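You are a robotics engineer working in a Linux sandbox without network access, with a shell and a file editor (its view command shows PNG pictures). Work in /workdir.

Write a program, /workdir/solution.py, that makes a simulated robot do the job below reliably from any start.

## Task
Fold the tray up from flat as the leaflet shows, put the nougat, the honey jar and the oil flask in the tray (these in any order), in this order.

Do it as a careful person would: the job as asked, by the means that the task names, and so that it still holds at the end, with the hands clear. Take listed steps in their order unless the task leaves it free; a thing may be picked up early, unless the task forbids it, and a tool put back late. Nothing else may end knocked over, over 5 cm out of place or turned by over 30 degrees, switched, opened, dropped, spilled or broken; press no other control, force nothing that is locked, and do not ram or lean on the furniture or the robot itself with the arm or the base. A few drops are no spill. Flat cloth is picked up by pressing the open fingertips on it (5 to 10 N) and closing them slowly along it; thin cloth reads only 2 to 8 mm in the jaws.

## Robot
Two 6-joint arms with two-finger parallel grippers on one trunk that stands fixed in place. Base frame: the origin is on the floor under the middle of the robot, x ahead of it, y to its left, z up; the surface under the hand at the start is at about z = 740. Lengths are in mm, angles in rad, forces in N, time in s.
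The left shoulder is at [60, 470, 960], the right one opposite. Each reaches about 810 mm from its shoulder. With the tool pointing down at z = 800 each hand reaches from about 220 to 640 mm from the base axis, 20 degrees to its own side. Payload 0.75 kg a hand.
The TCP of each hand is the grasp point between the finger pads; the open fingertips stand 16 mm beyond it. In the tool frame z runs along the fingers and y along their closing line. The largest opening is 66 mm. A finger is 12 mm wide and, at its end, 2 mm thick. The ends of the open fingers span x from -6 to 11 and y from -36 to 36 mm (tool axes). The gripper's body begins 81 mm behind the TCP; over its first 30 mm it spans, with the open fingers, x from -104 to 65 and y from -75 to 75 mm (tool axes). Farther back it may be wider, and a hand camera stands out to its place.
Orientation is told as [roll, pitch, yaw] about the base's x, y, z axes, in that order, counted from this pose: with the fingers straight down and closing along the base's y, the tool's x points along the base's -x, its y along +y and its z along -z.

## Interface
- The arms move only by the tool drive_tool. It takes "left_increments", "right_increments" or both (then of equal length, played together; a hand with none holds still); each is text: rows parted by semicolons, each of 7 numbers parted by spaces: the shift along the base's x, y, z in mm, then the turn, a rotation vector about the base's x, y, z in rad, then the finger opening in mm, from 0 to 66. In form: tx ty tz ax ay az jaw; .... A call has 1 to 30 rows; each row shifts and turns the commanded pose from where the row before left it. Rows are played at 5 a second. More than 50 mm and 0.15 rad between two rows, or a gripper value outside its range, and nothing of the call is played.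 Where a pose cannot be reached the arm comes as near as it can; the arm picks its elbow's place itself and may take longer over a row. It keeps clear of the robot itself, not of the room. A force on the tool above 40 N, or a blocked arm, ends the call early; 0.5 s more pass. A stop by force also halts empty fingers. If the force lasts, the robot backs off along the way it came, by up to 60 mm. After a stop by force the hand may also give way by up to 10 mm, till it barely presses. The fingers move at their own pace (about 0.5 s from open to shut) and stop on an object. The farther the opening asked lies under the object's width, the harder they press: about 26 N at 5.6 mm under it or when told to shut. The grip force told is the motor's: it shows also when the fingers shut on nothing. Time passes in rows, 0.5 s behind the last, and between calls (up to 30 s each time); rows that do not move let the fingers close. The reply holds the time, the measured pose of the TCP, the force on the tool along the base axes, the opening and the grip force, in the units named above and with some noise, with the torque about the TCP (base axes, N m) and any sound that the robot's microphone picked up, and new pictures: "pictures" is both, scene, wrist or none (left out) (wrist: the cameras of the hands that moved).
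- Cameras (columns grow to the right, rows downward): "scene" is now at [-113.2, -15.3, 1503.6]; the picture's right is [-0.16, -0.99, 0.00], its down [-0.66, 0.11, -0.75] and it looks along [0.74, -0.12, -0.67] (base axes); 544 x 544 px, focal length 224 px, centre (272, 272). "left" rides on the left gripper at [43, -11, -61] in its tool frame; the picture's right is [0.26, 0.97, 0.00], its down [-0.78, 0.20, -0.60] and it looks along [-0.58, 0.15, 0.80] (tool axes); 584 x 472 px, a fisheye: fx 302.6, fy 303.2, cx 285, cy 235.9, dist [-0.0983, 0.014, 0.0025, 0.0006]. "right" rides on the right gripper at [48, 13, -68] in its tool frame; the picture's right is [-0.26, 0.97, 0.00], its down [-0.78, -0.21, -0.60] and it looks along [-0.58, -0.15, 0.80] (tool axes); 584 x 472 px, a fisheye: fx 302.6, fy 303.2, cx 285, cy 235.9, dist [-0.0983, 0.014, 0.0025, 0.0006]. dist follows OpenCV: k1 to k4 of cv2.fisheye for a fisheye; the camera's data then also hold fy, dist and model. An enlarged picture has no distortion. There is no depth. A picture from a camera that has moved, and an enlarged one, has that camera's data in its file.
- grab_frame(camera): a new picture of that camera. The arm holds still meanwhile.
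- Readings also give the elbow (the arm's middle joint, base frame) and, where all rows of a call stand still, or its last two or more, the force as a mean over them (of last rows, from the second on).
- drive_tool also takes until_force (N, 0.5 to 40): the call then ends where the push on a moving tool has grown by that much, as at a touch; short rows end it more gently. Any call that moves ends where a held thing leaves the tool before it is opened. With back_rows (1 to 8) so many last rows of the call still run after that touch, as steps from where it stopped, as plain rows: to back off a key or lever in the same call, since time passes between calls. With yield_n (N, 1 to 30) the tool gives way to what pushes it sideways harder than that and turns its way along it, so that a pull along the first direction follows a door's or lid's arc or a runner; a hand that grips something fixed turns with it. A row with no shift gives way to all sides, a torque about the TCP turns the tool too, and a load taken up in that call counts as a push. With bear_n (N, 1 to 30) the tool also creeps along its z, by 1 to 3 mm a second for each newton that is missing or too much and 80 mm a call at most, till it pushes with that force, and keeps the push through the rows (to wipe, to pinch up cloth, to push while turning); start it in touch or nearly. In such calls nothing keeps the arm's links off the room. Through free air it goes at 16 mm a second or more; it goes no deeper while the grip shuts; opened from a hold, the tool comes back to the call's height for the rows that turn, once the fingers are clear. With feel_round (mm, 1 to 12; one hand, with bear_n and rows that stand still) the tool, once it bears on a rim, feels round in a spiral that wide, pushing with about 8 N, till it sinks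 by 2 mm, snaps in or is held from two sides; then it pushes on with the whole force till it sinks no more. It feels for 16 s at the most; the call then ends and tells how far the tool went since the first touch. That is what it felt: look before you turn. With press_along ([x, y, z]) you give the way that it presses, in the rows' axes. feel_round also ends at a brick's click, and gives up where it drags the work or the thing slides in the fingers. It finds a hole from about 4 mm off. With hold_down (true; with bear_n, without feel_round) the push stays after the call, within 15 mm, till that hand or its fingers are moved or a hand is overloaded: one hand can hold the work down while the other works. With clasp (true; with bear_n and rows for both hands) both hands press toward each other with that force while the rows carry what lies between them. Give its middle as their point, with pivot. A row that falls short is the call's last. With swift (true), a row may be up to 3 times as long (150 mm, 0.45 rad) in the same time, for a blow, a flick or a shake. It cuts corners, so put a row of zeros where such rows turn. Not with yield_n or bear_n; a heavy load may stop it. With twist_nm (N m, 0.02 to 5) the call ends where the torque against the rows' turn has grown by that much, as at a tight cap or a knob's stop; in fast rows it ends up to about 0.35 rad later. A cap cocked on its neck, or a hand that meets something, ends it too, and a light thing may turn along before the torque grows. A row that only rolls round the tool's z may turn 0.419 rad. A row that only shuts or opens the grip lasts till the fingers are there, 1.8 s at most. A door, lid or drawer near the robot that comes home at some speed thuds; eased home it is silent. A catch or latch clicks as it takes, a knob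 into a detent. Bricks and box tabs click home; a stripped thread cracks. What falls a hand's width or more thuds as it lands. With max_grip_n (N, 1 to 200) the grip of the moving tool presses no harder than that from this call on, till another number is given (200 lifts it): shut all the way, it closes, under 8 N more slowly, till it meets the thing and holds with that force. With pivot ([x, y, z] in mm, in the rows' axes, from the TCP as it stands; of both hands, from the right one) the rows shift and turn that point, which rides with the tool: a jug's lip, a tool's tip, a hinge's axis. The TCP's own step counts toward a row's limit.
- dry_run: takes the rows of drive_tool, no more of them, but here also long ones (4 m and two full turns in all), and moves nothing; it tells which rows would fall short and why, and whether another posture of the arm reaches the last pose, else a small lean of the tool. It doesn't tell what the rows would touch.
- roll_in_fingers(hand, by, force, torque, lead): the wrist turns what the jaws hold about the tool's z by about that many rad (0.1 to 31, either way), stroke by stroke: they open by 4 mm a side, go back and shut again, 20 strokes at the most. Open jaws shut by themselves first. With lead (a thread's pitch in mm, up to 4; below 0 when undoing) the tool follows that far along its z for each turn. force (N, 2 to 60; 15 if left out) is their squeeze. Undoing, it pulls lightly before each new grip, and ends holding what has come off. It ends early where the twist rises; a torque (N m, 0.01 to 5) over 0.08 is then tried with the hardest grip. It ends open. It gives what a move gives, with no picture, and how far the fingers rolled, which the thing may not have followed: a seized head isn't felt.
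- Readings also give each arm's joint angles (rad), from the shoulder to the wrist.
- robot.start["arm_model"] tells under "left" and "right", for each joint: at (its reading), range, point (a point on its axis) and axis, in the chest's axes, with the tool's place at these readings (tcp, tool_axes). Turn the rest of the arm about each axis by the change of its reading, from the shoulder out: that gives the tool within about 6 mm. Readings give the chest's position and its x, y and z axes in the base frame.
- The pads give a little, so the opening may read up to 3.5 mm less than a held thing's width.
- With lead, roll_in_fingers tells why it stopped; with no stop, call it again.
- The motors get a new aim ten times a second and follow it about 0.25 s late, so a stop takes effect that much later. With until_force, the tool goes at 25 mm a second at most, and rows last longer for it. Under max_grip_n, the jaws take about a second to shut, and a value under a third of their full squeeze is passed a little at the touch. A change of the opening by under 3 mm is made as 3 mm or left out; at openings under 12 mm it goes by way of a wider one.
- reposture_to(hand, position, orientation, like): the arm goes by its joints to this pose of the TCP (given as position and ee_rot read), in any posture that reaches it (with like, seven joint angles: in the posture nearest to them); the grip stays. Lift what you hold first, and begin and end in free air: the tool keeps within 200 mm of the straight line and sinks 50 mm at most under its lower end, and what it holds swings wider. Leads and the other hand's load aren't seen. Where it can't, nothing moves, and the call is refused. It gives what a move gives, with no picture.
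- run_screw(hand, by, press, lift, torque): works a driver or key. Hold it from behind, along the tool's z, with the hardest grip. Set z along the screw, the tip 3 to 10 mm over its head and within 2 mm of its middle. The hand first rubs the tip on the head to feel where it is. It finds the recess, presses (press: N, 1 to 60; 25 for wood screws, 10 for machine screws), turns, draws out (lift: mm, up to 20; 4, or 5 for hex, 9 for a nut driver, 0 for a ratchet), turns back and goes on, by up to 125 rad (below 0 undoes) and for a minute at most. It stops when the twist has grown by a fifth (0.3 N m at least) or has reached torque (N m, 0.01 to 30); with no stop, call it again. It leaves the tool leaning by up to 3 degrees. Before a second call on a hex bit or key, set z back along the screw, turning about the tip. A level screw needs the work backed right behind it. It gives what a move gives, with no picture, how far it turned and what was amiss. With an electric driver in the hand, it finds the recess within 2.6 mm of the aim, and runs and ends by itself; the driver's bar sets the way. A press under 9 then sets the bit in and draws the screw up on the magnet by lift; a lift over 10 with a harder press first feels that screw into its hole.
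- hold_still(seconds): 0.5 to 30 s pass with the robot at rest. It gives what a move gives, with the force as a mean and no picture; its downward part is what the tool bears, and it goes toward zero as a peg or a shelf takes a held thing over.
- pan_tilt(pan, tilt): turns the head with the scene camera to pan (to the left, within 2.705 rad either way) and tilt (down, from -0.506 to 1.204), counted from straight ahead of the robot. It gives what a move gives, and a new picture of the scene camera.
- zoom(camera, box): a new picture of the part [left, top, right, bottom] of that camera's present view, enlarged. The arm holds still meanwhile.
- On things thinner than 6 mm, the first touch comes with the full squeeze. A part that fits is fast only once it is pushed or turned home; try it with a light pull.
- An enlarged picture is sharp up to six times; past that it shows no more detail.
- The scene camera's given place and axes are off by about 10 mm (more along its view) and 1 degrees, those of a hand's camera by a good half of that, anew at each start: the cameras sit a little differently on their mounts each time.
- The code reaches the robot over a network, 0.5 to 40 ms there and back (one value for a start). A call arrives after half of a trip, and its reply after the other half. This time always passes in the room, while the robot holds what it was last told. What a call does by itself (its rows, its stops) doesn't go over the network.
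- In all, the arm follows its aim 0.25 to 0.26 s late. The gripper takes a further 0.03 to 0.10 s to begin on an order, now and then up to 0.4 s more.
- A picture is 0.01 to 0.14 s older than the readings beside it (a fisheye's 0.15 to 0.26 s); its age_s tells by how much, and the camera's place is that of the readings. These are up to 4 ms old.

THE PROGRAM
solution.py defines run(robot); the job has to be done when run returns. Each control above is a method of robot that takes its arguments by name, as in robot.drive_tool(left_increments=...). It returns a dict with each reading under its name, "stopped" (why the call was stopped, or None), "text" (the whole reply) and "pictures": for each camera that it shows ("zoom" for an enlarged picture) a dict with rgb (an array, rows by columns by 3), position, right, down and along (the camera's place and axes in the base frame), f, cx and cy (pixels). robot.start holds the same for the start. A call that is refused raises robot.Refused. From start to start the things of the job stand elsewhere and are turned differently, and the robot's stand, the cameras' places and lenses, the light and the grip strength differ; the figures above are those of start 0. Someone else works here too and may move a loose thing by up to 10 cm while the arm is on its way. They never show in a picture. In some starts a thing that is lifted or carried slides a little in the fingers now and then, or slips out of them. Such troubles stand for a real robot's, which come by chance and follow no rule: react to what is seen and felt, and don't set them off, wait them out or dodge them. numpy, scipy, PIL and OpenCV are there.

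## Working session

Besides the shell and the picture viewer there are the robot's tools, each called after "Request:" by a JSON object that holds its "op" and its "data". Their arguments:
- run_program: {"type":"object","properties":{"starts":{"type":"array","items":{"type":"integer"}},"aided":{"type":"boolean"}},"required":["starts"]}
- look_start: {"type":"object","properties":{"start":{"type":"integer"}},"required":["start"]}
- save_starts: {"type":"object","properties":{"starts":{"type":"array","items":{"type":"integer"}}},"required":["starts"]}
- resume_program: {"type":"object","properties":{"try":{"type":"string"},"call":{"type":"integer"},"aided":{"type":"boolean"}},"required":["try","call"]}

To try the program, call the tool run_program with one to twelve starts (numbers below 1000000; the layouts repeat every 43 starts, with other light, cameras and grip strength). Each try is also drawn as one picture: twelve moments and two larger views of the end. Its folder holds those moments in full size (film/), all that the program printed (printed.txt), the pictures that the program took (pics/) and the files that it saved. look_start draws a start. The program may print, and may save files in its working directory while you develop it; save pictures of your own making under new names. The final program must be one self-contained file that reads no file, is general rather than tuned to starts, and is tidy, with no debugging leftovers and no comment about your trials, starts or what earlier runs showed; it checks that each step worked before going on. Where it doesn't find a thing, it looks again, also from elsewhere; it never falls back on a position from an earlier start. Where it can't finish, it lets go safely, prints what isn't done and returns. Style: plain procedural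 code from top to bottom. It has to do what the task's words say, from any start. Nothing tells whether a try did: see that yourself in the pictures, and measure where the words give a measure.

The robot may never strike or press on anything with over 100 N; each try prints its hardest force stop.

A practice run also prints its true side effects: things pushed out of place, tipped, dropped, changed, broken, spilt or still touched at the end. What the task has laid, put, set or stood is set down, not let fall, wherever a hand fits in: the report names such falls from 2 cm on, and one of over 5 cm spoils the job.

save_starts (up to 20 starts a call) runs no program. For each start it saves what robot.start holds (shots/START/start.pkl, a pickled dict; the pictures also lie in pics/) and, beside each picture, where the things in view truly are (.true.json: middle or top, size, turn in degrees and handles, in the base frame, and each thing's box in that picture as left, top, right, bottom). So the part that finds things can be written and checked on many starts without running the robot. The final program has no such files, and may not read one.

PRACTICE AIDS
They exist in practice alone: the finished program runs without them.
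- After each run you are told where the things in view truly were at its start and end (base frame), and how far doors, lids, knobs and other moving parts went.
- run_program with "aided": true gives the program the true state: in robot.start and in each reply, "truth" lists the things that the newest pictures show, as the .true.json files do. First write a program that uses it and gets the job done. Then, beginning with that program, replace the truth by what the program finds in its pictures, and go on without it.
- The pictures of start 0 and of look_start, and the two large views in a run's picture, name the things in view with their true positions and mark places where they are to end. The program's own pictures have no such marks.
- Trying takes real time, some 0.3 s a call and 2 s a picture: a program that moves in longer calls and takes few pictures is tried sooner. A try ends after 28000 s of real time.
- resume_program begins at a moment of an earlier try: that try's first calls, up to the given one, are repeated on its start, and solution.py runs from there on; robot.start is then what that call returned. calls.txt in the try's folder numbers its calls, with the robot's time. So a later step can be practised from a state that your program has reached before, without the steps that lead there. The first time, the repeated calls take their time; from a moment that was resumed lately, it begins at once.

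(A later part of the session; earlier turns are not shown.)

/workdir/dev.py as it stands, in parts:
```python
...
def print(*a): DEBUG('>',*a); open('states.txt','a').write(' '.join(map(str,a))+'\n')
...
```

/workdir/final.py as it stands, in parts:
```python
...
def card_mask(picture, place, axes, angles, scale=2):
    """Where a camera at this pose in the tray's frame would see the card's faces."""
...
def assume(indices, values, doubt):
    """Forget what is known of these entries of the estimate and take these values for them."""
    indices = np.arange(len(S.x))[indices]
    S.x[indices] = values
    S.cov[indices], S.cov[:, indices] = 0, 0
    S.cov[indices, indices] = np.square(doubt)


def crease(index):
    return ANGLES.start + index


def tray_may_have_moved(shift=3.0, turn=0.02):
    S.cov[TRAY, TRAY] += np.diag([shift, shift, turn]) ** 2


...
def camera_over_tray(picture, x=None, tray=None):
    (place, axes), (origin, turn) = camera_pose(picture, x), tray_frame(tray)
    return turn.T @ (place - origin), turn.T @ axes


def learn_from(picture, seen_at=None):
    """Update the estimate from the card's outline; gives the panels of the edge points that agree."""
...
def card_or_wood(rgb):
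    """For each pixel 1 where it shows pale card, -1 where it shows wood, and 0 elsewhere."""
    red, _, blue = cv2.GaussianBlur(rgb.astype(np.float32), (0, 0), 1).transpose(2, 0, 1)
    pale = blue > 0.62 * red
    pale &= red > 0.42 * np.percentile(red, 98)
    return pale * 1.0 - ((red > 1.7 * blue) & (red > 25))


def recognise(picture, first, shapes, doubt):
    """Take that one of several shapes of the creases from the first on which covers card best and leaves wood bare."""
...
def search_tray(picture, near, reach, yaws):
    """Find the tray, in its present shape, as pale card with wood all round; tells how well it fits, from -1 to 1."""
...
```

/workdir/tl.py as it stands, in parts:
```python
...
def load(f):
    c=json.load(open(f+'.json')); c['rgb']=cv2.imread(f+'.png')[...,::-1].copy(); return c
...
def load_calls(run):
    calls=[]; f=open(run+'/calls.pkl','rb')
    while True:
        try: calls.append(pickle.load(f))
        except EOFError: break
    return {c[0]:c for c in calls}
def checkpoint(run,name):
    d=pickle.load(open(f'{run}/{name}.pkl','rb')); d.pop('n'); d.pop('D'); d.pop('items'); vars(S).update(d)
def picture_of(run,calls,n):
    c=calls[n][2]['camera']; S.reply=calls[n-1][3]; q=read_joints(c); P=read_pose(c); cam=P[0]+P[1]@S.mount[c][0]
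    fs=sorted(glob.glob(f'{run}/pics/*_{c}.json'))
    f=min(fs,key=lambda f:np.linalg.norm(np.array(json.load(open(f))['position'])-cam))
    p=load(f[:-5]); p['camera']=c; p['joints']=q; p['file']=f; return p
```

Request:
{"op": "resume_program", "data": {"try": "102_start59", "call": 336, "aided": true}}

```text
start 59: the program ran to its end; ended at 409 s after 3 calls; force stops 0; side effects: wg tray is still touched; wg tray back is still touched; picture: runs/110_start59/film.png
truly, at the start (base frame, mm): tray middle [358.0, 61.0, 741.0], turned -55.0 degrees; nougat middle [484.0, 404.0, 756.0], turned 76.0 degrees; tray inside top [362.0, 64.0, 743.0], turned -55.0 degrees; honey jar middle [408.0, 332.0, 772.0], turned -174.0 degrees; oil flask middle [557.0, -170.0, 803.0], turned -139.0 degrees; tray right front ear middle [367.0, -110.0, 741.0], turned to 0.0 degrees (shut 90.0, open 0.0); tray front wall middle [282.0, 8.0, 741.0], turned to 0.0 degrees (shut 90.0, open 0.0); tray right outer wall middle [442.0, -57.0, 741.0], turned to 0.0 degrees (shut 90.0, open 0.0); tray right wall top middle [459.0, -81.0, 741.0], turned to 0.0 degrees (shut 90.0, open 0.0); tray right inner wall middle [476.0, -105.0, 741.0], turned to 0.0 degrees (shut 90.0, open 0.0); tray right back ear middle [517.0, -4.0, 741.0], turned to 0.0 degrees (shut 90.0, open 0.0); tray back wall middle [434.0, 115.0, 741.0], turned to 0.0 degrees (shut 90.0, open 0.0); tray left back ear middle [350.0, 232.0, 741.0], turned to 0.0 degrees (shut 90.0, open 0.0); tray left front ear middle [200.0, 126.0, 741.0], turned to 0.0 degrees (shut 90.0, open 0.0); tray left outer wall middle [275.0, 180.0, 741.0], turned to 0.0 degrees (shut 90.0, open 0.0); tray left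 inner wall middle [240.0, 228.0, 741.0], turned to 0.0 degrees (shut 90.0, open 0.0)
truly, at the end (base frame, mm): tray middle [381.0, -5.0, 741.0], turned -89.0 degrees; nougat middle [517.0, 490.0, 756.0], turned 0.0 degrees; tray inside top [385.0, -5.0, 743.0], turned -89.0 degrees; honey jar middle [358.0, 490.0, 772.0], turned -159.0 degrees; oil flask middle [559.0, -492.0, 803.0], turned -169.0 degrees; tray right back ear middle [470.0, -148.0, 758.0], turned to 0.0 degrees (shut 90.0, open 0.0); tray left back ear middle [463.0, 141.0, 758.0], turned to 0.0 degrees (shut 90.0, open 0.0); tray back wall middle [468.0, -3.0, 759.0], turned to 40.1 degrees (shut 90.0, open 0.0); tray left outer wall middle [377.0, 140.0, 742.0], turned to 0.1 degrees (shut 90.0, open 0.0); tray right outer wall middle [384.0, -150.0, 742.0], turned to 0.1 degrees (shut 90.0, open 0.0); tray left wall top middle [377.0, 170.0, 742.0], turned to 0.3 degrees (shut 90.0, open 0.0); tray right wall top middle [385.0, -180.0, 742.0], turned to 0.1 degrees (shut 90.0, open 0.0); tray left inner wall middle [376.0, 199.0, 742.0], turned to -0.0 degrees (shut 90.0, open 0.0); tray right inner wall middle [385.0, -209.0, 742.0], turned to -0.0 degrees (shut 90.0, open 0.0); tray front wall middle [312.0, -7.0, 768.0], turned to 85.3 degrees (shut 90.0, open 0.0); tray left front ear middle [304.0, 137.0, 766.0], turned to -8.7 degrees (shut 90.0, open 0.0)
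truly, parts that move: tray right front ear turns from 90 (shut) to 0 (open) degrees: 0 at the start, -8.7 to 0 on the way, -8.7 at the end; tray front wall turns from 90 (shut) to 0 (open) degrees: 0 at the start, 0 to 85.3 on the way, 85.3 at the end; tray right outer wall turns from 90 (shut) to 0 (open) degrees: 0 at the start, 0 to 0.1 on the way, 0.1 at the end; tray right wall top turns from 90 (shut) to 0 (open) degrees: 0 at the start, 0 to 0.1 on the way, 0.1 at the end; tray right inner wall turns from 90 (shut) to 0 (open) degrees: 0 at the start, 0 to 0 on the way, -0 at the end; tray right back ear turns from 90 (shut) to 0 (open) degrees: 0 at the start, 0 to 0 on the way, 0 at the end; tray back wall turns from 90 (shut) to 0 (open) degrees: 0 at the start, 0 to 40.1 on the way, 40.1 at the end; tray left back ear turns from 90 (shut) to 0 (open) degrees: 0 at the start, 0 to 0 on the way, 0 at the end
{'stopped': None, 't': 409.4, 'left_position': [460.6, 77.6, 769.7], 'left_wrist_force': [7.2, -4.8, 23.2], 'right_position': [464.7, -80.4, 771.0], 'right_wrist_force': [6.9, 5.5, 23.8], 'right_width': 49.0}
[('tray', [381.0, -5.0, 741.0], -89.0, 0, None), ('tray back wall', [468.0, -3.0, 759.0], None, None, 40.1), ('tray front wall', [312.0, -7.0, 768.0], None, None, 85.3)]
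```

Request:
{"op": "resume_program", "data": {"try": "102_start59", "call": 342, "aided": true}}

```text
start 59: the program ran to its end; ended at 418 s after 3 calls; force stops 0; side effects: wg tray back is still touched; picture: runs/111_start59/film.png
truly, at the start (base frame, mm): tray middle [358.0, 61.0, 741.0], turned -55.0 degrees; nougat middle [484.0, 404.0, 756.0], turned 76.0 degrees; tray inside top [362.0, 64.0, 743.0], turned -55.0 degrees; honey jar middle [408.0, 332.0, 772.0], turned -174.0 degrees; oil flask middle [557.0, -170.0, 803.0], turned -139.0 degrees; tray right front ear middle [367.0, -110.0, 741.0], turned to 0.0 degrees (shut 90.0, open 0.0); tray front wall middle [282.0, 8.0, 741.0], turned to 0.0 degrees (shut 90.0, open 0.0); tray right outer wall middle [442.0, -57.0, 741.0], turned to 0.0 degrees (shut 90.0, open 0.0); tray right wall top middle [459.0, -81.0, 741.0], turned to 0.0 degrees (shut 90.0, open 0.0); tray right inner wall middle [476.0, -105.0, 741.0], turned to 0.0 degrees (shut 90.0, open 0.0); tray right back ear middle [517.0, -4.0, 741.0], turned to 0.0 degrees (shut 90.0, open 0.0); tray back wall middle [434.0, 115.0, 741.0], turned to 0.0 degrees (shut 90.0, open 0.0); tray left back ear middle [350.0, 232.0, 741.0], turned to 0.0 degrees (shut 90.0, open 0.0); tray left front ear middle [200.0, 126.0, 741.0], turned to 0.0 degrees (shut 90.0, open 0.0); tray left outer wall middle [275.0, 180.0, 741.0], turned to 0.0 degrees (shut 90.0, open 0.0); tray left inner wall middle [240.0, 228.0, 741.0], turned to 0.0 degrees (shut 90.0, open 0.0)
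truly, at the end (base frame, mm): tray middle [379.0, -6.0, 742.0], turned -88.0 degrees; nougat middle [517.0, 490.0, 756.0], turned 0.0 degrees; tray inside top [383.0, -6.0, 743.0], turned -88.0 degrees; honey jar middle [358.0, 490.0, 772.0], turned -159.0 degrees; oil flask middle [559.0, -492.0, 803.0], turned -169.0 degrees; tray right back ear middle [470.0, -147.0, 758.0], turned to 0.0 degrees (shut 90.0, open 0.0); tray back wall middle [466.0, -3.0, 759.0], turned to 39.7 degrees (shut 90.0, open 0.0); tray left back ear middle [460.0, 142.0, 758.0], turned to 0.0 degrees (shut 90.0, open 0.0); tray right outer wall middle [385.0, -151.0, 742.0], turned to 0.1 degrees (shut 90.0, open 0.0); tray right wall top middle [386.0, -181.0, 742.0], turned to 0.1 degrees (shut 90.0, open 0.0); tray left outer wall middle [374.0, 139.0, 742.0], turned to 0.1 degrees (shut 90.0, open 0.0); tray right inner wall middle [387.0, -210.0, 742.0], turned to -0.0 degrees (shut 90.0, open 0.0); tray left wall top middle [373.0, 169.0, 742.0], turned to 0.3 degrees (shut 90.0, open 0.0); tray front wall middle [311.0, -8.0, 768.0], turned to 85.3 degrees (shut 90.0, open 0.0); tray right front ear middle [311.0, -152.0, 766.0], turned to -8.7 degrees (shut 90.0, open 0.0); tray left inner wall middle [372.0, 198.0, 742.0], turned to -0.0 degrees (shut 90.0, open 0.0)
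truly, parts that move: tray right front ear turns from 90 (shut) to 0 (open) degrees: 0 at the start, -8.7 to 0 on the way, -8.7 at the end; tray front wall turns from 90 (shut) to 0 (open) degrees: 0 at the start, 0 to 85.3 on the way, 85.3 at the end; tray right outer wall turns from 90 (shut) to 0 (open) degrees: 0 at the start, 0 to 0.1 on the way, 0.1 at the end; tray right wall top turns from 90 (shut) to 0 (open) degrees: 0 at the start, 0 to 0.1 on the way, 0.1 at the end; tray right inner wall turns from 90 (shut) to 0 (open) degrees: 0 at the start, 0 to 0 on the way, -0 at the end; tray right back ear turns from 90 (shut) to 0 (open) degrees: 0 at the start, 0 to 0 on the way, 0 at the end; tray back wall turns from 90 (shut) to 0 (open) degrees: 0 at the start, 0 to 40.1 on the way, 39.7 at the end; tray left back ear turns from 90 (shut) to 0 (open) degrees: 0 at the start, 0 to 0 on the way, 0 at the end
{'stopped': None, 't': 417.5, 'left_position': [459.9, 99.9, 855.8], 'left_wrist_force': [0.3, 0.5, -3.6], 'right_position': [464.1, -80.2, 771.2], 'right_wrist_force': [0.0, 0.5, 25.2], 'right_width': 49.0}
[('tray', [379.0, -6.0, 742.0], -88.0, 0, None), ('tray back wall', [466.0, -3.0, 759.0], None, None, 39.7), ('tray front wall', [311.0, -8.0, 768.0], None, None, 85.3)]
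```

Request:
{"op": "resume_program", "data": {"try": "102_start59", "call": 343, "aided": true}}

```text
start 59: the program ran to its end; ended at 421 s after 3 calls; force stops 0; side effects: wg tray back is still touched; picture: runs/112_start59/film.png
truly, at the start (base frame, mm): tray middle [358.0, 61.0, 741.0], turned -55.0 degrees; nougat middle [484.0, 404.0, 756.0], turned 76.0 degrees; tray inside top [362.0, 64.0, 743.0], turned -55.0 degrees; honey jar middle [408.0, 332.0, 772.0], turned -174.0 degrees; oil flask middle [557.0, -170.0, 803.0], turned -139.0 degrees; tray right front ear middle [367.0, -110.0, 741.0], turned to 0.0 degrees (shut 90.0, open 0.0); tray front wall middle [282.0, 8.0, 741.0], turned to 0.0 degrees (shut 90.0, open 0.0); tray right outer wall middle [442.0, -57.0, 741.0], turned to 0.0 degrees (shut 90.0, open 0.0); tray right wall top middle [459.0, -81.0, 741.0], turned to 0.0 degrees (shut 90.0, open 0.0); tray right inner wall middle [476.0, -105.0, 741.0], turned to 0.0 degrees (shut 90.0, open 0.0); tray right back ear middle [517.0, -4.0, 741.0], turned to 0.0 degrees (shut 90.0, open 0.0); tray back wall middle [434.0, 115.0, 741.0], turned to 0.0 degrees (shut 90.0, open 0.0); tray left back ear middle [350.0, 232.0, 741.0], turned to 0.0 degrees (shut 90.0, open 0.0); tray left front ear middle [200.0, 126.0, 741.0], turned to 0.0 degrees (shut 90.0, open 0.0); tray left outer wall middle [275.0, 180.0, 741.0], turned to 0.0 degrees (shut 90.0, open 0.0); tray left inner wall middle [240.0, 228.0, 741.0], turned to 0.0 degrees (shut 90.0, open 0.0)
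truly, at the end (base frame, mm): tray middle [379.0, -6.0, 742.0], turned -88.0 degrees; nougat middle [517.0, 490.0, 756.0], turned 0.0 degrees; tray inside top [383.0, -6.0, 743.0], turned -88.0 degrees; honey jar middle [358.0, 490.0, 772.0], turned -159.0 degrees; oil flask middle [559.0, -492.0, 803.0], turned -169.0 degrees; tray front wall middle [311.0, -8.0, 768.0], turned to 85.3 degrees (shut 90.0, open 0.0); tray right back ear middle [470.0, -147.0, 758.0], turned to 0.0 degrees (shut 90.0, open 0.0); tray back wall middle [466.0, -3.0, 759.0], turned to 39.7 degrees (shut 90.0, open 0.0); tray right outer wall middle [385.0, -151.0, 742.0], turned to 0.1 degrees (shut 90.0, open 0.0); tray left outer wall middle [374.0, 139.0, 742.0], turned to 0.1 degrees (shut 90.0, open 0.0); tray right wall top middle [386.0, -181.0, 742.0], turned to 0.1 degrees (shut 90.0, open 0.0); tray left front ear middle [301.0, 136.0, 766.0], turned to -8.7 degrees (shut 90.0, open 0.0); tray right inner wall middle [387.0, -210.0, 742.0], turned to -0.0 degrees (shut 90.0, open 0.0); tray left wall top middle [373.0, 169.0, 742.0], turned to 0.3 degrees (shut 90.0, open 0.0); tray left back ear middle [460.0, 142.0, 758.0], turned to 0.0 degrees (shut 90.0, open 0.0); tray right front ear middle [311.0, -152.0, 766.0], turned to -8.7 degrees (shut 90.0, open 0.0)
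truly, parts that move: tray right front ear turns from 90 (shut) to 0 (open) degrees: 0 at the start, -8.7 to 0 on the way, -8.7 at the end; tray front wall turns from 90 (shut) to 0 (open) degrees: 0 at the start, 0 to 85.3 on the way, 85.3 at the end; tray right outer wall turns from 90 (shut) to 0 (open) degrees: 0 at the start, 0 to 0.1 on the way, 0.1 at the end; tray right wall top turns from 90 (shut) to 0 (open) degrees: 0 at the start, 0 to 0.1 on the way, 0.1 at the end; tray right inner wall turns from 90 (shut) to 0 (open) degrees: 0 at the start, 0 to 0 on the way, -0 at the end; tray right back ear turns from 90 (shut) to 0 (open) degrees: 0 at the start, 0 to 0 on the way, 0 at the end; tray back wall turns from 90 (shut) to 0 (open) degrees: 0 at the start, 0 to 39.7 on the way, 39.7 at the end; tray left back ear turns from 90 (shut) to 0 (open) degrees: 0 at the start, 0 to 0 on the way, 0 at the end
{'stopped': None, 't': 420.9, 'left_position': [368.5, 16.0, 781.5], 'left_wrist_force': [-3.1, 4.1, 2.0], 'right_position': [464.1, -80.2, 771.2], 'right_wrist_force': [0.2, 0.5, 25.1], 'right_width': 49.0}
[('tray', [379.0, -6.0, 742.0], -88.0, 0, None), ('tray front wall', [311.0, -8.0, 768.0], None, None, 85.3), ('tray back wall', [466.0, -3.0, 759.0], None, None, 39.7)]
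```

Request:
{"op": "resume_program", "data": {"try": "102_start59", "call": 346, "aided": true}}

```text
start 59: the program ran to its end; ended at 425 s after 3 calls; force stops 0; side effects: wg tray is still touched; wg tray back is still touched; picture: runs/113_start59/film.png
truly, at the start (base frame, mm): tray middle [358.0, 61.0, 741.0], turned -55.0 degrees; nougat middle [484.0, 404.0, 756.0], turned 76.0 degrees; tray inside top [362.0, 64.0, 743.0], turned -55.0 degrees; honey jar middle [408.0, 332.0, 772.0], turned -174.0 degrees; oil flask middle [557.0, -170.0, 803.0], turned -139.0 degrees; tray right front ear middle [367.0, -110.0, 741.0], turned to 0.0 degrees (shut 90.0, open 0.0); tray front wall middle [282.0, 8.0, 741.0], turned to 0.0 degrees (shut 90.0, open 0.0); tray right outer wall middle [442.0, -57.0, 741.0], turned to 0.0 degrees (shut 90.0, open 0.0); tray right wall top middle [459.0, -81.0, 741.0], turned to 0.0 degrees (shut 90.0, open 0.0); tray right inner wall middle [476.0, -105.0, 741.0], turned to 0.0 degrees (shut 90.0, open 0.0); tray right back ear middle [517.0, -4.0, 741.0], turned to 0.0 degrees (shut 90.0, open 0.0); tray back wall middle [434.0, 115.0, 741.0], turned to 0.0 degrees (shut 90.0, open 0.0); tray left back ear middle [350.0, 232.0, 741.0], turned to 0.0 degrees (shut 90.0, open 0.0); tray left front ear middle [200.0, 126.0, 741.0], turned to 0.0 degrees (shut 90.0, open 0.0); tray left outer wall middle [275.0, 180.0, 741.0], turned to 0.0 degrees (shut 90.0, open 0.0); tray left inner wall middle [240.0, 228.0, 741.0], turned to 0.0 degrees (shut 90.0, open 0.0)
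truly, at the end (base frame, mm): tray middle [379.0, -6.0, 742.0], turned -88.0 degrees; nougat middle [517.0, 490.0, 756.0], turned 0.0 degrees; tray inside top [383.0, -6.0, 743.0], turned -88.0 degrees; honey jar middle [358.0, 490.0, 772.0], turned -159.0 degrees; oil flask middle [559.0, -492.0, 803.0], turned -169.0 degrees; tray front wall middle [311.0, -8.0, 768.0], turned to 85.3 degrees (shut 90.0, open 0.0); tray right back ear middle [470.0, -147.0, 758.0], turned to 0.0 degrees (shut 90.0, open 0.0); tray back wall middle [466.0, -3.0, 759.0], turned to 39.9 degrees (shut 90.0, open 0.0); tray right outer wall middle [385.0, -151.0, 742.0], turned to 0.1 degrees (shut 90.0, open 0.0); tray left outer wall middle [374.0, 139.0, 742.0], turned to 0.1 degrees (shut 90.0, open 0.0); tray right wall top middle [386.0, -181.0, 742.0], turned to 0.1 degrees (shut 90.0, open 0.0); tray left front ear middle [301.0, 136.0, 766.0], turned to -8.7 degrees (shut 90.0, open 0.0); tray right inner wall middle [387.0, -210.0, 742.0], turned to -0.0 degrees (shut 90.0, open 0.0); tray left wall top middle [373.0, 169.0, 742.0], turned to 0.3 degrees (shut 90.0, open 0.0); tray left back ear middle [460.0, 142.0, 758.0], turned to 0.0 degrees (shut 90.0, open 0.0); tray right front ear middle [312.0, -153.0, 766.0], turned to -8.7 degrees (shut 90.0, open 0.0)
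truly, parts that move: tray right front ear turns from 90 (shut) to 0 (open) degrees: 0 at the start, -8.7 to 0 on the way, -8.7 at the end; tray front wall turns from 90 (shut) to 0 (open) degrees: 0 at the start, 0 to 85.3 on the way, 85.3 at the end; tray right outer wall turns from 90 (shut) to 0 (open) degrees: 0 at the start, 0 to 0.1 on the way, 0.1 at the end; tray right wall top turns from 90 (shut) to 0 (open) degrees: 0 at the start, 0 to 0.1 on the way, 0.1 at the end; tray right inner wall turns from 90 (shut) to 0 (open) degrees: 0 at the start, 0 to 0 on the way, -0 at the end; tray right back ear turns from 90 (shut) to 0 (open) degrees: 0 at the start, 0 to 0 on the way, 0 at the end; tray back wall turns from 90 (shut) to 0 (open) degrees: 0 at the start, 0 to 39.9 on the way, 39.9 at the end; tray left back ear turns from 90 (shut) to 0 (open) degrees: 0 at the start, 0 to 0 on the way, 0 at the end
{'stopped': None, 't': 424.5, 'left_position': [369.9, 14.8, 766.6], 'left_wrist_force': [2.4, -3.2, 17.8], 'right_position': [464.2, -80.6, 770.8], 'right_wrist_force': [-1.9, 0.2, 27.1], 'right_width': 49.1}
[('tray', [379.0, -6.0, 742.0], -88.0, 0, None), ('tray front wall', [311.0, -8.0, 768.0], None, None, 85.3), ('tray back wall', [466.0, -3.0, 759.0], None, None, 39.9)]
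```

Request:
{"op": "resume_program", "data": {"try": "102_start59", "call": 351, "aided": true}}

```text
start 59: the program ran to its end; ended at 431 s after 3 calls; force stops 0; side effects: wg tray is still touched; wg tray back is still touched; picture: runs/114_start59/film.png
truly, at the start (base frame, mm): tray middle [358.0, 61.0, 741.0], turned -55.0 degrees; nougat middle [484.0, 404.0, 756.0], turned 76.0 degrees; tray inside top [362.0, 64.0, 743.0], turned -55.0 degrees; honey jar middle [408.0, 332.0, 772.0], turned -174.0 degrees; oil flask middle [557.0, -170.0, 803.0], turned -139.0 degrees; tray right front ear middle [367.0, -110.0, 741.0], turned to 0.0 degrees (shut 90.0, open 0.0); tray front wall middle [282.0, 8.0, 741.0], turned to 0.0 degrees (shut 90.0, open 0.0); tray right outer wall middle [442.0, -57.0, 741.0], turned to 0.0 degrees (shut 90.0, open 0.0); tray right wall top middle [459.0, -81.0, 741.0], turned to 0.0 degrees (shut 90.0, open 0.0); tray right inner wall middle [476.0, -105.0, 741.0], turned to 0.0 degrees (shut 90.0, open 0.0); tray right back ear middle [517.0, -4.0, 741.0], turned to 0.0 degrees (shut 90.0, open 0.0); tray back wall middle [434.0, 115.0, 741.0], turned to 0.0 degrees (shut 90.0, open 0.0); tray left back ear middle [350.0, 232.0, 741.0], turned to 0.0 degrees (shut 90.0, open 0.0); tray left front ear middle [200.0, 126.0, 741.0], turned to 0.0 degrees (shut 90.0, open 0.0); tray left outer wall middle [275.0, 180.0, 741.0], turned to 0.0 degrees (shut 90.0, open 0.0); tray left inner wall middle [240.0, 228.0, 741.0], turned to 0.0 degrees (shut 90.0, open 0.0)
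truly, at the end (base frame, mm): tray middle [367.0, -15.0, 742.0], turned -93.0 degrees; nougat middle [517.0, 490.0, 756.0], turned 0.0 degrees; tray inside top [371.0, -15.0, 743.0], turned -93.0 degrees; honey jar middle [358.0, 490.0, 772.0], turned -159.0 degrees; oil flask middle [559.0, -492.0, 803.0], turned -169.0 degrees; tray front wall middle [299.0, -11.0, 768.0], turned to 85.2 degrees (shut 90.0, open 0.0); tray right back ear middle [450.0, -164.0, 749.0], turned to 0.0 degrees (shut 90.0, open 0.0); tray back wall middle [459.0, -20.0, 749.0], turned to 17.3 degrees (shut 90.0, open 0.0); tray right outer wall middle [360.0, -160.0, 742.0], turned to 0.1 degrees (shut 90.0, open 0.0); tray left outer wall middle [375.0, 130.0, 742.0], turned to 0.1 degrees (shut 90.0, open 0.0); tray left front ear middle [302.0, 133.0, 766.0], turned to -8.7 degrees (shut 90.0, open 0.0); tray right wall top middle [358.0, -190.0, 742.0], turned to 0.1 degrees (shut 90.0, open 0.0); tray left wall top middle [377.0, 160.0, 742.0], turned to 0.3 degrees (shut 90.0, open 0.0); tray right inner wall middle [357.0, -219.0, 742.0], turned to -0.0 degrees (shut 90.0, open 0.0); tray left back ear middle [465.0, 125.0, 749.0], turned to 0.0 degrees (shut 90.0, open 0.0); tray right front ear middle [287.0, -155.0, 766.0], turned to -8.7 degrees (shut 90.0, open 0.0)
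truly, parts that move: tray right front ear turns from 90 (shut) to 0 (open) degrees: 0 at the start, -8.7 to 0 on the way, -8.7 at the end; tray front wall turns from 90 (shut) to 0 (open) degrees: 0 at the start, 0 to 85.3 on the way, 85.2 at the end; tray right outer wall turns from 90 (shut) to 0 (open) degrees: 0 at the start, 0 to 0.1 on the way, 0.1 at the end; tray right wall top turns from 90 (shut) to 0 (open) degrees: 0 at the start, 0 to 0.1 on the way, 0.1 at the end; tray right inner wall turns from 90 (shut) to 0 (open) degrees: 0 at the start, 0 to 0 on the way, -0 at the end; tray right back ear turns from 90 (shut) to 0 (open) degrees: 0 at the start, 0 to 0 on the way, 0 at the end; tray back wall turns from 90 (shut) to 0 (open) degrees: 0 at the start, 0 to 40.4 on the way, 17.3 at the end; tray left back ear turns from 90 (shut) to 0 (open) degrees: 0 at the start, 0 to 0 on the way, 0 at the end
{'stopped': None, 't': 430.7, 'left_position': [355.5, 9.6, 762.9], 'left_wrist_force': [-3.4, -2.3, 21.4], 'right_position': [452.4, -96.2, 773.9], 'right_wrist_force': [7.3, 11.3, -11.7], 'right_width': 66.0}
[('tray', [367.0, -15.0, 742.0], -93.0, 0, None), ('tray front wall', [299.0, -11.0, 768.0], None, None, 85.2), ('tray back wall', [459.0, -20.0, 749.0], None, None, 17.3)]
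```

```bash
cd /workdir && ls runs/106_start59 runs/101_start43 && cat t13.py | head -60; grep -h "learn\|recognise" runs/101_start43/log.txt | cut -c1-100 | sed -n 28,90p; grep -n "DEBUG" src/b_estimate.py
```

```text
runs/101_start43:
cal.pkl
calls.pkl
calls.txt
ears.pkl
filled.pkl
film
film.png
folded.pkl
lears.pkl
left.pkl
log.txt
near.pkl
parked.pkl
pics
printed.txt
slid.pkl
solution.py
states.txt
walls.pkl

runs/106_start59:
cal.pkl
calls.pkl
calls.txt
film
film.png
log.txt
near.pkl
parked.pkl
pics
printed.txt
slid.pkl
solution.py
states.txt
walls.pkl
exec(open('tl.py').read())
from mont import mont
ims=[]
for s in range(32):
    boot(s); p=dict(S.reply['pictures']['scene'],camera='scene'); T=things(s); t=T['tray']
    S.x[TRAY]=[*t['centre'][:2],np.radians(t['yaw']%180)]; S.room=np.full(MAP.shape[:2],200,np.float32)
    for it in ITEMS: it.at=np.array(T[it.name]['centre'][:2]); it.turn=T[it.name]['yaw']%180 if it is NOUGAT else 0
    print(s,end=' '); t0=time.time()
    for it in ITEMS[::-1]:
        if not in_the_way(it): print('-',end=' | '); continue
        q=plan_move(it,parking_places)
        if not q: print(it.name,'NONE',it.at,it.turn,end=' | '); continue
        print(q.hand[0],round(q.yaw),q.lean,'c%.0f'%crowding(it,np.r_[it.at,it.hold],pointing(q.yaw,q.lean)),q.place[:2].astype(int),end=' | '); it.at=q.place[:2]; it.turn=(it.turn+q.last_yaw-q.yaw)%180
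    S.x[TRAY]=BENCH; S.x[ANGLES]=90
    for it in ITEMS:
        q=plan_move(it,tray_places)
        if not q:
            q=plan_move(it,parking_places); print('P',q and (q.hand[0],round(q.yaw-it.turn)%180,q.lean),it.at,end=' ')
            if not q: continue
            it.at=q.place[:2]; it.turn=(it.turn+q.last_yaw-q.yaw)%180; q=plan_move(it,tray_places)
        print(q.hand[0],round(q.yaw),q.lean,in_tray(q.place).round().astype(int),end=' ; '); it.at=q.place[:2]
    print('%.0fs'%(time.time()-t0))
203 learn right 130 [-2.5 -0.7 -0.2] [0.  0.1 0. ] [-1. -0. -0. -0. -0. -0.  0.  0.  0. -0. -0. -0.]
209 learn right 121 [ 0.5  0.7 -0.1] [0.1 0.  0. ] [ 0. -0. -0. -0. -0. -0.  0.  0.  0. -0. -0. -0.]
234 recognise 0 [    0. -3009. -3322. -3290. -2875. -2033.]
234 learn right 145 [0.7 0.7 0.1] [-0.   0.  -0.1] [-1. -0. -0.  0. -0. -0.  0.  0.  0. -0.  0.  0.]
237 learn left 91 [-0.1 -1.1  0. ] [-0. -0.  0.] [ 0.  0.  0.  0.  0.  0.  0.  0.  0. -0. -0. -0.]
239 learn right 93 [0.1 0.1 0. ] [ 0.  -0.   0.1] [-0. -0.  0.  0.  0.  0. -0. -0. -0.  0.  0.  0.]
299 learn right 105 [-3.   0.1  0.7] [ 0.2 -0.1 -0.2] [ 1.  1.  0.  0. -0.  0.  0.  0.  0.  0.  0.  
305 learn right 102 [0.2 0.2 0.6] [ 0.2 -0.1  0. ] [ 0. -0.  0.  0. -0.  0.  0.  0.  0.  0.  0.  0.]
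323 recognise 1 [    0. -2363. -3142. -3467. -3160. -2163.]
323 learn right 134 [ 0.8 -0.5  0. ] [-0.   0.   0.1] [-1. -3.  0.  0. -0. -0.  0.  0.  0.  0.  0.  
332 learn left 158 [-0.1  0.1 -0.1] [-0.  0.  0.] [ 6. -0.  0. -0. -0.  0.  0.  0.  0. -0. -0. -0.]
354 learn left 158 [ 0.5 -0.4 -0.1] [ 0. -0.  0.] [ 0.  0.  0.  0. -0. -0.  0.  0.  0. -0. -0. -0.]
354 recognise 3 [    0. -2187. -1070.  -348.]
354 learn left 159 [ 0.  -0.  -0.1] [ 0. -0.  0.] [ 0.  0.  0. -0. -0. -0.  0.  0.  0. -0. -0. -0.]
364 learn left 162 [-0.3  0.2 -0.1] [ 0.   0.  -0.1] [-0.  0.  0. -0. -0. -0.  0.  0.  0. -0. -0. -0
384 learn left 167 [ 0.1  0.2 -0.1] [ 0.  -0.   0.1] [ 0.  0. -0. -0. -0. -0.  0.  0.  0.  0. -0. -0
384 recognise 2 [    0. -1232.  -342.  -252.]
384 learn left 167 [ 0.  -0.  -0.1] [ 0. -0.  0.] [ 0.  0. -0. -0.  0. -0.  0.  0.  0.  0.  0. -0.]
393 learn right 98 [3.8 0.6 0.1] [-0.  -0.1 -0.2] [ 0. -1. -0. -0.  0. -0.  0.  0.  0.  0.  0.  0.]
416 learn right 101 [ 0.1 -0.8  0. ] [-0.  -0.   0.2] [ 1.  1.  0.  0.  0. -0.  0.  0.  0. -0. -0. -
416 recognise 5 [    0. -2369. -1221.  -414.]
416 learn right 101 [ 0. -0.  0.] [-0.  0.  0.] [-0.  0.  0.  0.  0. -0.  0.  0.  0. -0. -0. -0.]
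427 learn right 100 [-1.5 -1.8  0. ] [-0. -0.  0.] [-0.  0.  0.  0.  0. -0.  0.  0.  0. -0.  0.  0.]
447 learn right 109 [-0.2 -0.  -0.1] [ 0.  -0.  -0.1] [ 0. -1.  0.  0.  0. -0.  0.  0.  0.  0.  0.  
447 recognise 4 [    0. -1211.  -302.  -251.]
447 learn right 109 [-0.  -0.  -0.1] [ 0. -0. -0.] [ 0. -0.  0.  0.  0. -0.  0.  0.  0.  0.  0.  0.]
461 learn right 61 [-0.2 -1.2 -0.1] [-0.1  0.1 -0.1] [-0.  0.  0.  0. -0. -0.  0.  0.  0. -0.  0.  0
475 learn left 41 [-0.5 -0.6 -0.2] [ 0.   0.1 -0.1] [ 0.  0. -0.  0. -0. -0.  0.  0.  0. -0. -0. -0.
499 learn left 104 [-0.5  0.6  0.1] [-0.  -0.   0.2] [-0.  2. -0.  0. -1. -1. -1. -1. -2. -0. -0. -0
511 recognise 6 [    0. -9504.]
511 learn left 175 [ 0.8 -0.4 -0.1] [ 0.  -0.1  0. ] [-0. -0.  0.  0. -0.  0.  0. -1. -2. -0. -0. -0
543 recognise 6 [     0. -11896.  -5485.]
543 learn left 185 [ 0.5  2.8 -0. ] [ 0.  -0.1  0.6] [-0. -0. -1. -0.  0.  1. -0.  0.  0.  0.  0.  0
558 recognise 6 [     0. -12315.  -5675.]
558 learn left 166 [ 0.5  2.9 -0. ] [ 0.  -0.1  0.7] [-0. -0. -1. -1.  0.  1. -0.  0.  0.  0.  0.  0
571 learn left 57 [ 1.8  1.5 -0.2] [-0.  -0.   0.9] [-0. -1. -0. -0.  0.  0.  0. -0. -0. -0. -0. -0.
585 learn right 44 [ 0.1  0.9 -0.2] [ 0.1 -0.  -0.2] [-0.  0.  0.  0. -0.  0.  0.  0.  0.  0.  0.  0
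607 learn right 99 [-0.   0.5  0.3] [-0.1  0.1 -0.5] [-0.  3. -0. -0. -0.  0. -0. -0. -0. -1. -1. -1
618 recognise 9 [    0. -9763.]
618 learn right 187 [-0.6  0.5 -0.2] [0.  0.2 0.1] [-0. -0.  0.  0. -0.  0. -0.  0. -0. -0.  0. -1.]
649 recognise 9 [     0. -12695.  -5866.]
649 learn right 182 [-0.2  0.9 -0.1] [ 0.1  0.  -0.2] [-0. -0.  0.  0.  0.  0. -0.  0. -0.  3.  0.  
663 recognise 9 [     0. -13072.  -6087.]
663 learn right 122 [-5.8  0.6  0.1] [-0.  -0.1 -0.1] [ 0. -0.  0. -0.  0. -0.  0.  0. -0.  5. -0.  
217:    DEBUG('learn', picture['camera'], len(agreeing), change.round(1)[:3], np.degrees(change[3:6]).round(1), change[6:].round(0))
235:    DEBUG('cast', S.blue)
256:    DEBUG('recognise', first, np.round(np.array(scores) - scores[0]))
```

```bash
cd /workdir && cat tl.py; sed -n 200,262p src/b_estimate.py; ls runs/101_start43/pics | grep png | sort -n | tr '\n' ' '; cat runs/101_start43/printed.txt; cat ed.py
```

```text
import glob,json,pickle,sys,time
exec(''.join(open(f).read() for f in sorted(glob.glob('src/[a-y]_*.py'))))
np.set_printoptions(precision=2,suppress=True,linewidth=200)
def load(f):
    c=json.load(open(f+'.json')); c['rgb']=cv2.imread(f+'.png')[...,::-1].copy(); return c
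def things(s):
    T={}
    for c in ['scene','left','right']:
        for t in json.load(open(f'shots/{s}/pics/000_{c}.true.json'))['things']: T[t['name']]=t
    return T
def boot(s):
    S.reply=pickle.load(open(f'shots/{s}/start.pkl','rb')); S.arm={h:arm_model(h) for h in HANDS}; start_estimate()
def DEBUG(*a): S.dbg=a
def load_calls(run):
    calls=[]; f=open(run+'/calls.pkl','rb')
    while True:
        try: calls.append(pickle.load(f))
        except EOFError: break
    return {c[0]:c for c in calls}
def checkpoint(run,name):
    d=pickle.load(open(f'{run}/{name}.pkl','rb')); d.pop('n'); d.pop('D'); d.pop('items'); vars(S).update(d)
def picture_of(run,calls,n):
    c=calls[n][2]['camera']; S.reply=calls[n-1][3]; q=read_joints(c); P=read_pose(c); cam=P[0]+P[1]@S.mount[c][0]
    fs=sorted(glob.glob(f'{run}/pics/*_{c}.json'))
    f=min(fs,key=lambda f:np.linalg.norm(np.array(json.load(open(f))['position'])-cam))
    p=load(f[:-5]); p['camera']=c; p['joints']=q; p['file']=f; return p
def camera_over_tray(picture, x=None, tray=None):
    (place, axes), (origin, turn) = camera_pose(picture, x), tray_frame(tray)
    return turn.T @ (place - origin), turn.T @ axes


def learn_from(picture, seen_at=None):
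    """Update the estimate from the card's outline; gives the panels of the edge points that agree."""
    place, axes = camera_over_tray(picture)

    def moved(x, tray):
        p, a = camera_over_tray(picture, x, tray)
        return np.r_[p - place, spin_of(a @ axes.T), x[ANGLES] - S.x[ANGLES]]

    slopes = np.stack([moved(x, x[TRAY]) for x in S.x + np.eye(len(S.x)) * 1e-4], 1) / 1e-4
    spread = slopes @ S.cov @ slopes.T + np.diag(np.square([0.5] * 3 + [0.003] * 3 + [0.1] * 12))
    change, posterior, agreeing = fit_card(picture, place, axes, S.x[ANGLES], spread, moved(S.x, seen_at),
                                           48 if seen_at is None else 16)
    DEBUG('learn', picture['camera'], len(agreeing), change.round(1)[:3], np.degrees(change[3:6]).round(1), change[6:].round(0))
    if len(agreeing) >= 20:
        gain = S.cov @ slopes.T @ np.linalg.inv(spread)
        S.x, S.cov = S.x + gain @ change, S.cov - gain @ (spread - posterior) @ gain.T
    return agreeing


def balanced(picture, camera):
    """A picture with its camera's name, and with that camera's colour cast taken out."""
    return dict(picture, camera=camera, rgb=picture["rgb"] * np.float32([1, 1, S.blue[camera]]))


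def learn_cast(picture):
    """Scale a camera's blue so that the flat blank has the same hue in all cameras."""
    points = [(u, v, CARD) for u in range(-200, 201, 10) for v in range(-40, 41, 10)]
    red, _, blue = sample(picture["rgb"], project(picture, points, *camera_over_tray(picture))[None])[0].T
    lit = red > 0.6 * red.max()
    S.blue[picture["camera"]] *= np.clip(0.82 / np.median(blue[lit] / red[lit]), 0.7, 1.4)
    DEBUG('cast', S.blue)


def card_or_wood(rgb):
    """For each pixel 1 where it shows pale card, -1 where it shows wood, and 0 elsewhere."""
    red, _, blue = cv2.GaussianBlur(rgb.astype(np.float32), (0, 0), 1).transpose(2, 0, 1)
    pale = blue > 0.62 * red
    pale &= red > 0.42 * np.percentile(red, 98)
    return pale * 1.0 - ((red > 1.7 * blue) & (red > 25))


def recognise(picture, first, shapes, doubt):
    """Take that one of several shapes of the creases from the first on which covers card best and leaves wood bare."""
    signs, (place, axes) = card_or_wood(picture["rgb"]), camera_over_tray(picture)
    angles, scores = S.x[ANGLES].copy(), []
    shapes = np.array(shapes, float).reshape(len(shapes), -1)
    indices = first + np.arange(shapes.shape[1])
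    for shape in shapes:
        angles[indices] = shape
        scores.append((signs * card_mask(picture, place, axes, angles, 1)).sum())
    scores[0] += 250
    DEBUG('recognise', first, np.round(np.array(scores) - scores[0]))
    assume(crease(indices), shapes[np.argmax(scores)], doubt)
    learn_from(picture)
    return S.x[crease(indices)]


def fingertip_outline():
000_left.png 000_right.png 000_scene.png 002_zoom.png 006_left.png 011_right.png 017_left.png 019_right.png 022_left.png 025_right.png 028_left.png 030_right.png 033_zoom.png 034_zoom.png 035_zoom.png 042_left.png 069_zoom.png 070_zoom.png 071_zoom.png 079_left.png 108_zoom.png 109_zoom.png 110_zoom.png 119_left.png 121_right.png 124_left.png 126_right.png 132_left.png 134_right.png 137_zoom.png 138_zoom.png 139_zoom.png 142_left.png 144_right.png 148_left.png 150_right.png 153_left.png 156_right.png 159_left.png 161_right.png 164_left.png 166_right.png 234_right.png 240_right.png 267_right.png 270_left.png 272_right.png 337_right.png 343_right.png 362_right.png 372_left.png 395_left.png 406_left.png 427_left.png 437_right.png 461_right.png 473_right.png 494_right.png 497_zoom.png 498_zoom.png 499_zoom.png 508_right.png 523_left.png 548_left.png 560_left.png 594_left.png 609_left.png 623_left.png 637_right.png 660_right.png 671_right.png 703_right.png 718_right.png 724_zoom.png 725_zoom.png 726_zoom.png 732_left.png 758_zoom.png 759_zoom.png 760_zoom.png 764_left.png 768_left.png 795_zoom.png 796_zoom.png 797_zoom.png 801_right.png 827_zoom.png 828_zoom.png 829_zoom.png cal 25, parked 92, slid 137, near 234, walls 323, lears 385, ears 448, left 562, folded 667, filled 771 | clicks 4 | N=89 F=90 LN=90 LF=90 RN=90 RF=90 Lo=90 Lt=85 Li=95 Ro=90 Rt=86 Ri=93
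def sub(f,a,b):
    f='src/'+f+'.py' if '.' not in f else f
    s=open(f).read(); assert s.count(a)==1,(f,a,s.count(a)); open(f,'w').write(s.replace(a,b))
```

```bash
cd /workdir && cat > t14.py <<'EOF'
exec(open('tl.py').read())
def wood_share(picture):
    covered = card_or_wood(picture["rgb"])[card_mask(picture, *camera_over_tray(picture), S.x[ANGLES], 1) > 0]
    return (covered < 0).sum() / ((covered != 0).sum() + 1)
rng=np.random.default_rng(0)
for run in sorted(glob.glob('runs/101_start*')):
    calls=load_calls(run); out=[]
    for name in ('near','walls','lears','ears','left','folded'):
        checkpoint(run,name); n=pickle.load(open(f'{run}/{name}.pkl','rb'))['n']
        k=max(i for i in calls if i<=n and calls[i][1]=='grab_frame')
        p=picture_of(run,calls,k); p=dict(p,rgb=p['rgb']*np.float32([1,1,S.blue[p['camera']]]))
        a=wood_share(p); x=S.x.copy(); b=[]
        for d in ([15,0,0],[-15,0,0],[0,15,0],[0,-15,0],[0,0,.08]):
            S.x=x.copy(); S.x[TRAY]+=d; b.append(wood_share(p))
        out.append('%4.1f(%s)'%(100*a,' '.join('%.0f'%(100*v) for v in b)))
    print(run[-2:],*out)
EOF
python3 t14.py
```

```text
43  1.0(7 8 1 9 5)  1.0(9 8 1 9 6)  0.4(10 9 9 1 6)  3.2(3 9 3 10 3)  2.6(5 14 13 2 6)  2.2(4 14 4 13 5)
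44  1.4(8 9 2 10 5)  0.8(10 9 2 9 7)  0.4(11 9 8 1 6)  4.9(14 13 6 13 11)  3.0(9 15 16 3 6) 13.8(14 27 17 26 17)
45  0.1(7 7 1 9 4)  0.1(9 7 1 8 6)  0.2(10 9 10 1 6)  0.5(11 8 1 10 7)  1.2(4 12 13 2 5)  3.0(6 15 3 15 5)
46  0.1(7 7 1 8 4)  0.1(9 8 1 8 6)  0.3(10 9 9 1 6)  0.7(11 8 1 9 6)  1.9(5 13 13 2 5)  3.1(5 16 4 15 6)
47  0.7(7 9 1 10 5)  1.1(10 10 2 10 7)  1.3(11 10 10 2 7)  2.0(12 11 3 11 8)  4.6(6 17 16 5 8)  6.3(9 18 6 18 9)
48  0.8(7 7 1 7 5)  0.8(10 8 2 8 7)  0.4(10 8 9 1 6)  0.9(12 10 2 10 7)  3.0(7 16 16 3 7)  6.3(9 21 6 21 10)
49  1.4(8 8 2 9 5)  1.3(10 9 2 9 7)  1.3(11 10 10 2 7)  3.0(12 12 4 11 9)  4.5(7 16 16 3 8)  6.1(8 18 9 17 9)
50  2.7(9 11 4 10 6)  1.2(10 10 2 9 7)  2.3(12 11 10 3 8)  4.1(14 12 5 12 10) 11.5(11 24 23 11 14) 22.1(26 33 22 34 25)
51  0.8(8 8 1 9 5)  0.9(10 8 1 9 7)  0.6(10 9 9 1 7)  2.2(13 11 3 12 9)  1.5(5 12 12 2 4)  6.2(7 16 6 18 9)
52  0.4(7 6 1 8 4)  0.4(10 7 1 7 6)  0.4(10 9 9 1 6)  0.7(12 9 1 9 7)  2.2(5 12 13 2 4)  3.9(8 17 5 17 8)
75  0.2(6 5 1 8 4)  0.2(9 6 1 7 5)  0.4(10 8 9 1 6)  0.1(10 8 1 9 6)  1.4(5 13 13 1 5)  2.0(5 13 2 12 4)
79  1.1(7 7 2 8 5)  1.1(10 8 2 9 6)  1.8(12 10 10 3 8)  1.4(11 10 2 9 7)  5.7(8 19 18 6 10)  7.4(10 18 8 20 10)
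```

```bash
cd /workdir && cat > t15.py <<'EOF'
exec(open('tl.py').read())
from multiprocessing import Pool
cv2.setNumThreads(1)
def keep_track(picture):
    _, place = search_tray(picture, S.x[TRAY][:2], 110, S.x[TRAY][2] + np.radians(np.arange(-21, 22, 3)))
    if (abs(place - S.x[TRAY]) > [8, 8, 0.06]).any():
        known = S.x.copy(), S.cov.copy()
        here = len(learn_from(picture))
        S.x, S.cov = known[0].copy(), known[1].copy()
        assume(TRAY, place, [8, 8, 0.04])
        there = len(learn_from(picture))
        S.info=(here,there)
        if there < 1.2 * here + 10:
            S.x, S.cov = known
def job(run):
    rng=np.random.default_rng(int(run[-2:])); calls=load_calls(run); out=[]
    for name,first,shapes,doubt,prior in (('near',1,[80,0,14,28,42,56],6,17),('walls',1,[80,0,14,28,42,56],6,17),('walls',5,[86,0,15,30],5,86),('lears',2,[86,0,15,30],5,86),('ears',4,[86,0,15,30],5,86),('left',6,[CLOSED,STANDING,CURLED],5,STANDING),('folded',9,[CLOSED,STANDING,CURLED],5,STANDING)):
        checkpoint(run,name); n=pickle.load(open(f'{run}/{name}.pkl','rb'))['n']
        k=max(i for i in calls if i<=n and calls[i][1]=='grab_frame')
        p=picture_of(run,calls,k); p=dict(p,rgb=p['rgb']*np.float32([1,1,S.blue[p['camera']]]))
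        x,cov=S.x.copy(),S.cov.copy(); s=''
        for t in range(9):
            S.x,S.cov=x.copy(),cov.copy(); m=(0,0,12,20,20,30,40,60,90)[t]; a=rng.uniform(0,6.3)
            S.x[TRAY]+=[m*np.cos(a),m*np.sin(a),rng.uniform(-1,1)*m*0.004]; tray_may_have_moved()
            if t: assume(crease(first)+np.arange(np.size(prior)),prior,5)
            S.info=None; keep_track(p); seen=recognise(p,first,shapes,doubt)
            ok=(abs(S.x[TRAY]-x[TRAY])<[7,7,.04]).all(); ok2=abs(seen-x[crease(first)+np.arange(len(seen))]).max()<15
            s+='.' if ok and ok2 else 'a' if ok else 'p' if ok2 else 'X'
            if t<2 and S.info: s+='%s'%(S.info,)
        out.append(s)
    return run[-2:],out
with Pool(6) as P:
    for r,o in P.map(job,sorted(glob.glob('runs/101_start*'))): print(r,*o,sep=' | ')
EOF
time OMP_NUM_THREADS=1 OPENBLAS_NUM_THREADS=1 python3 t15.py
```

```text
43 | ....X.... | ...pppXp. | ......... | ......... | X(83, 82)X(83, 82)XXXXXXX | ...XX..X. | ppp..p..X
44 | ...p..... | ......... | ......... | ......... | ..a...... | ....X.X.. | pppp.....
45 | ...X..... | ......... | ...p..... | ...pa.... | ......... | .....X... | pp(147, 143)pXp....
46 | ..aXX.... | ....X.... | ......... | ...a..... | ......... | .....X... | pp..p....
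47 | ..a...... | ........X | ..a...... | ......... | ......... | ....X.... | ppp.p....
48 | ...X..... | ......... | ...p..... | ...a..... | ......... | ...X..... | pp.p.....
49 | ......... | ...p..XXp | ....p.... | ....a.... | ..a...... | ppp.ppX.. | ...p.....
50 | ......... | ...XXXXXX | ....a...X | ......... | ..a...... | .....p... | pp.ppp...
51 | ...X..... | .....X..X | ......... | ......... | ......... | ....XX... | ...p.....
52 | ..X...... | ...XpXpX. | ....p.... | ..aa..... | ....a.... | ......... | pp.pp....
75 | ..a...... | ...XX.XX. | ......... | ..a...... | ......... | ......X.. | ..(150, 152)....p..
79 | ......... | ...XXXXXX | ......... | ......... | ......... | .....p... | pp..pp...
real	1m49.143s
user	3m28.612s
sys	0m6.607s
```

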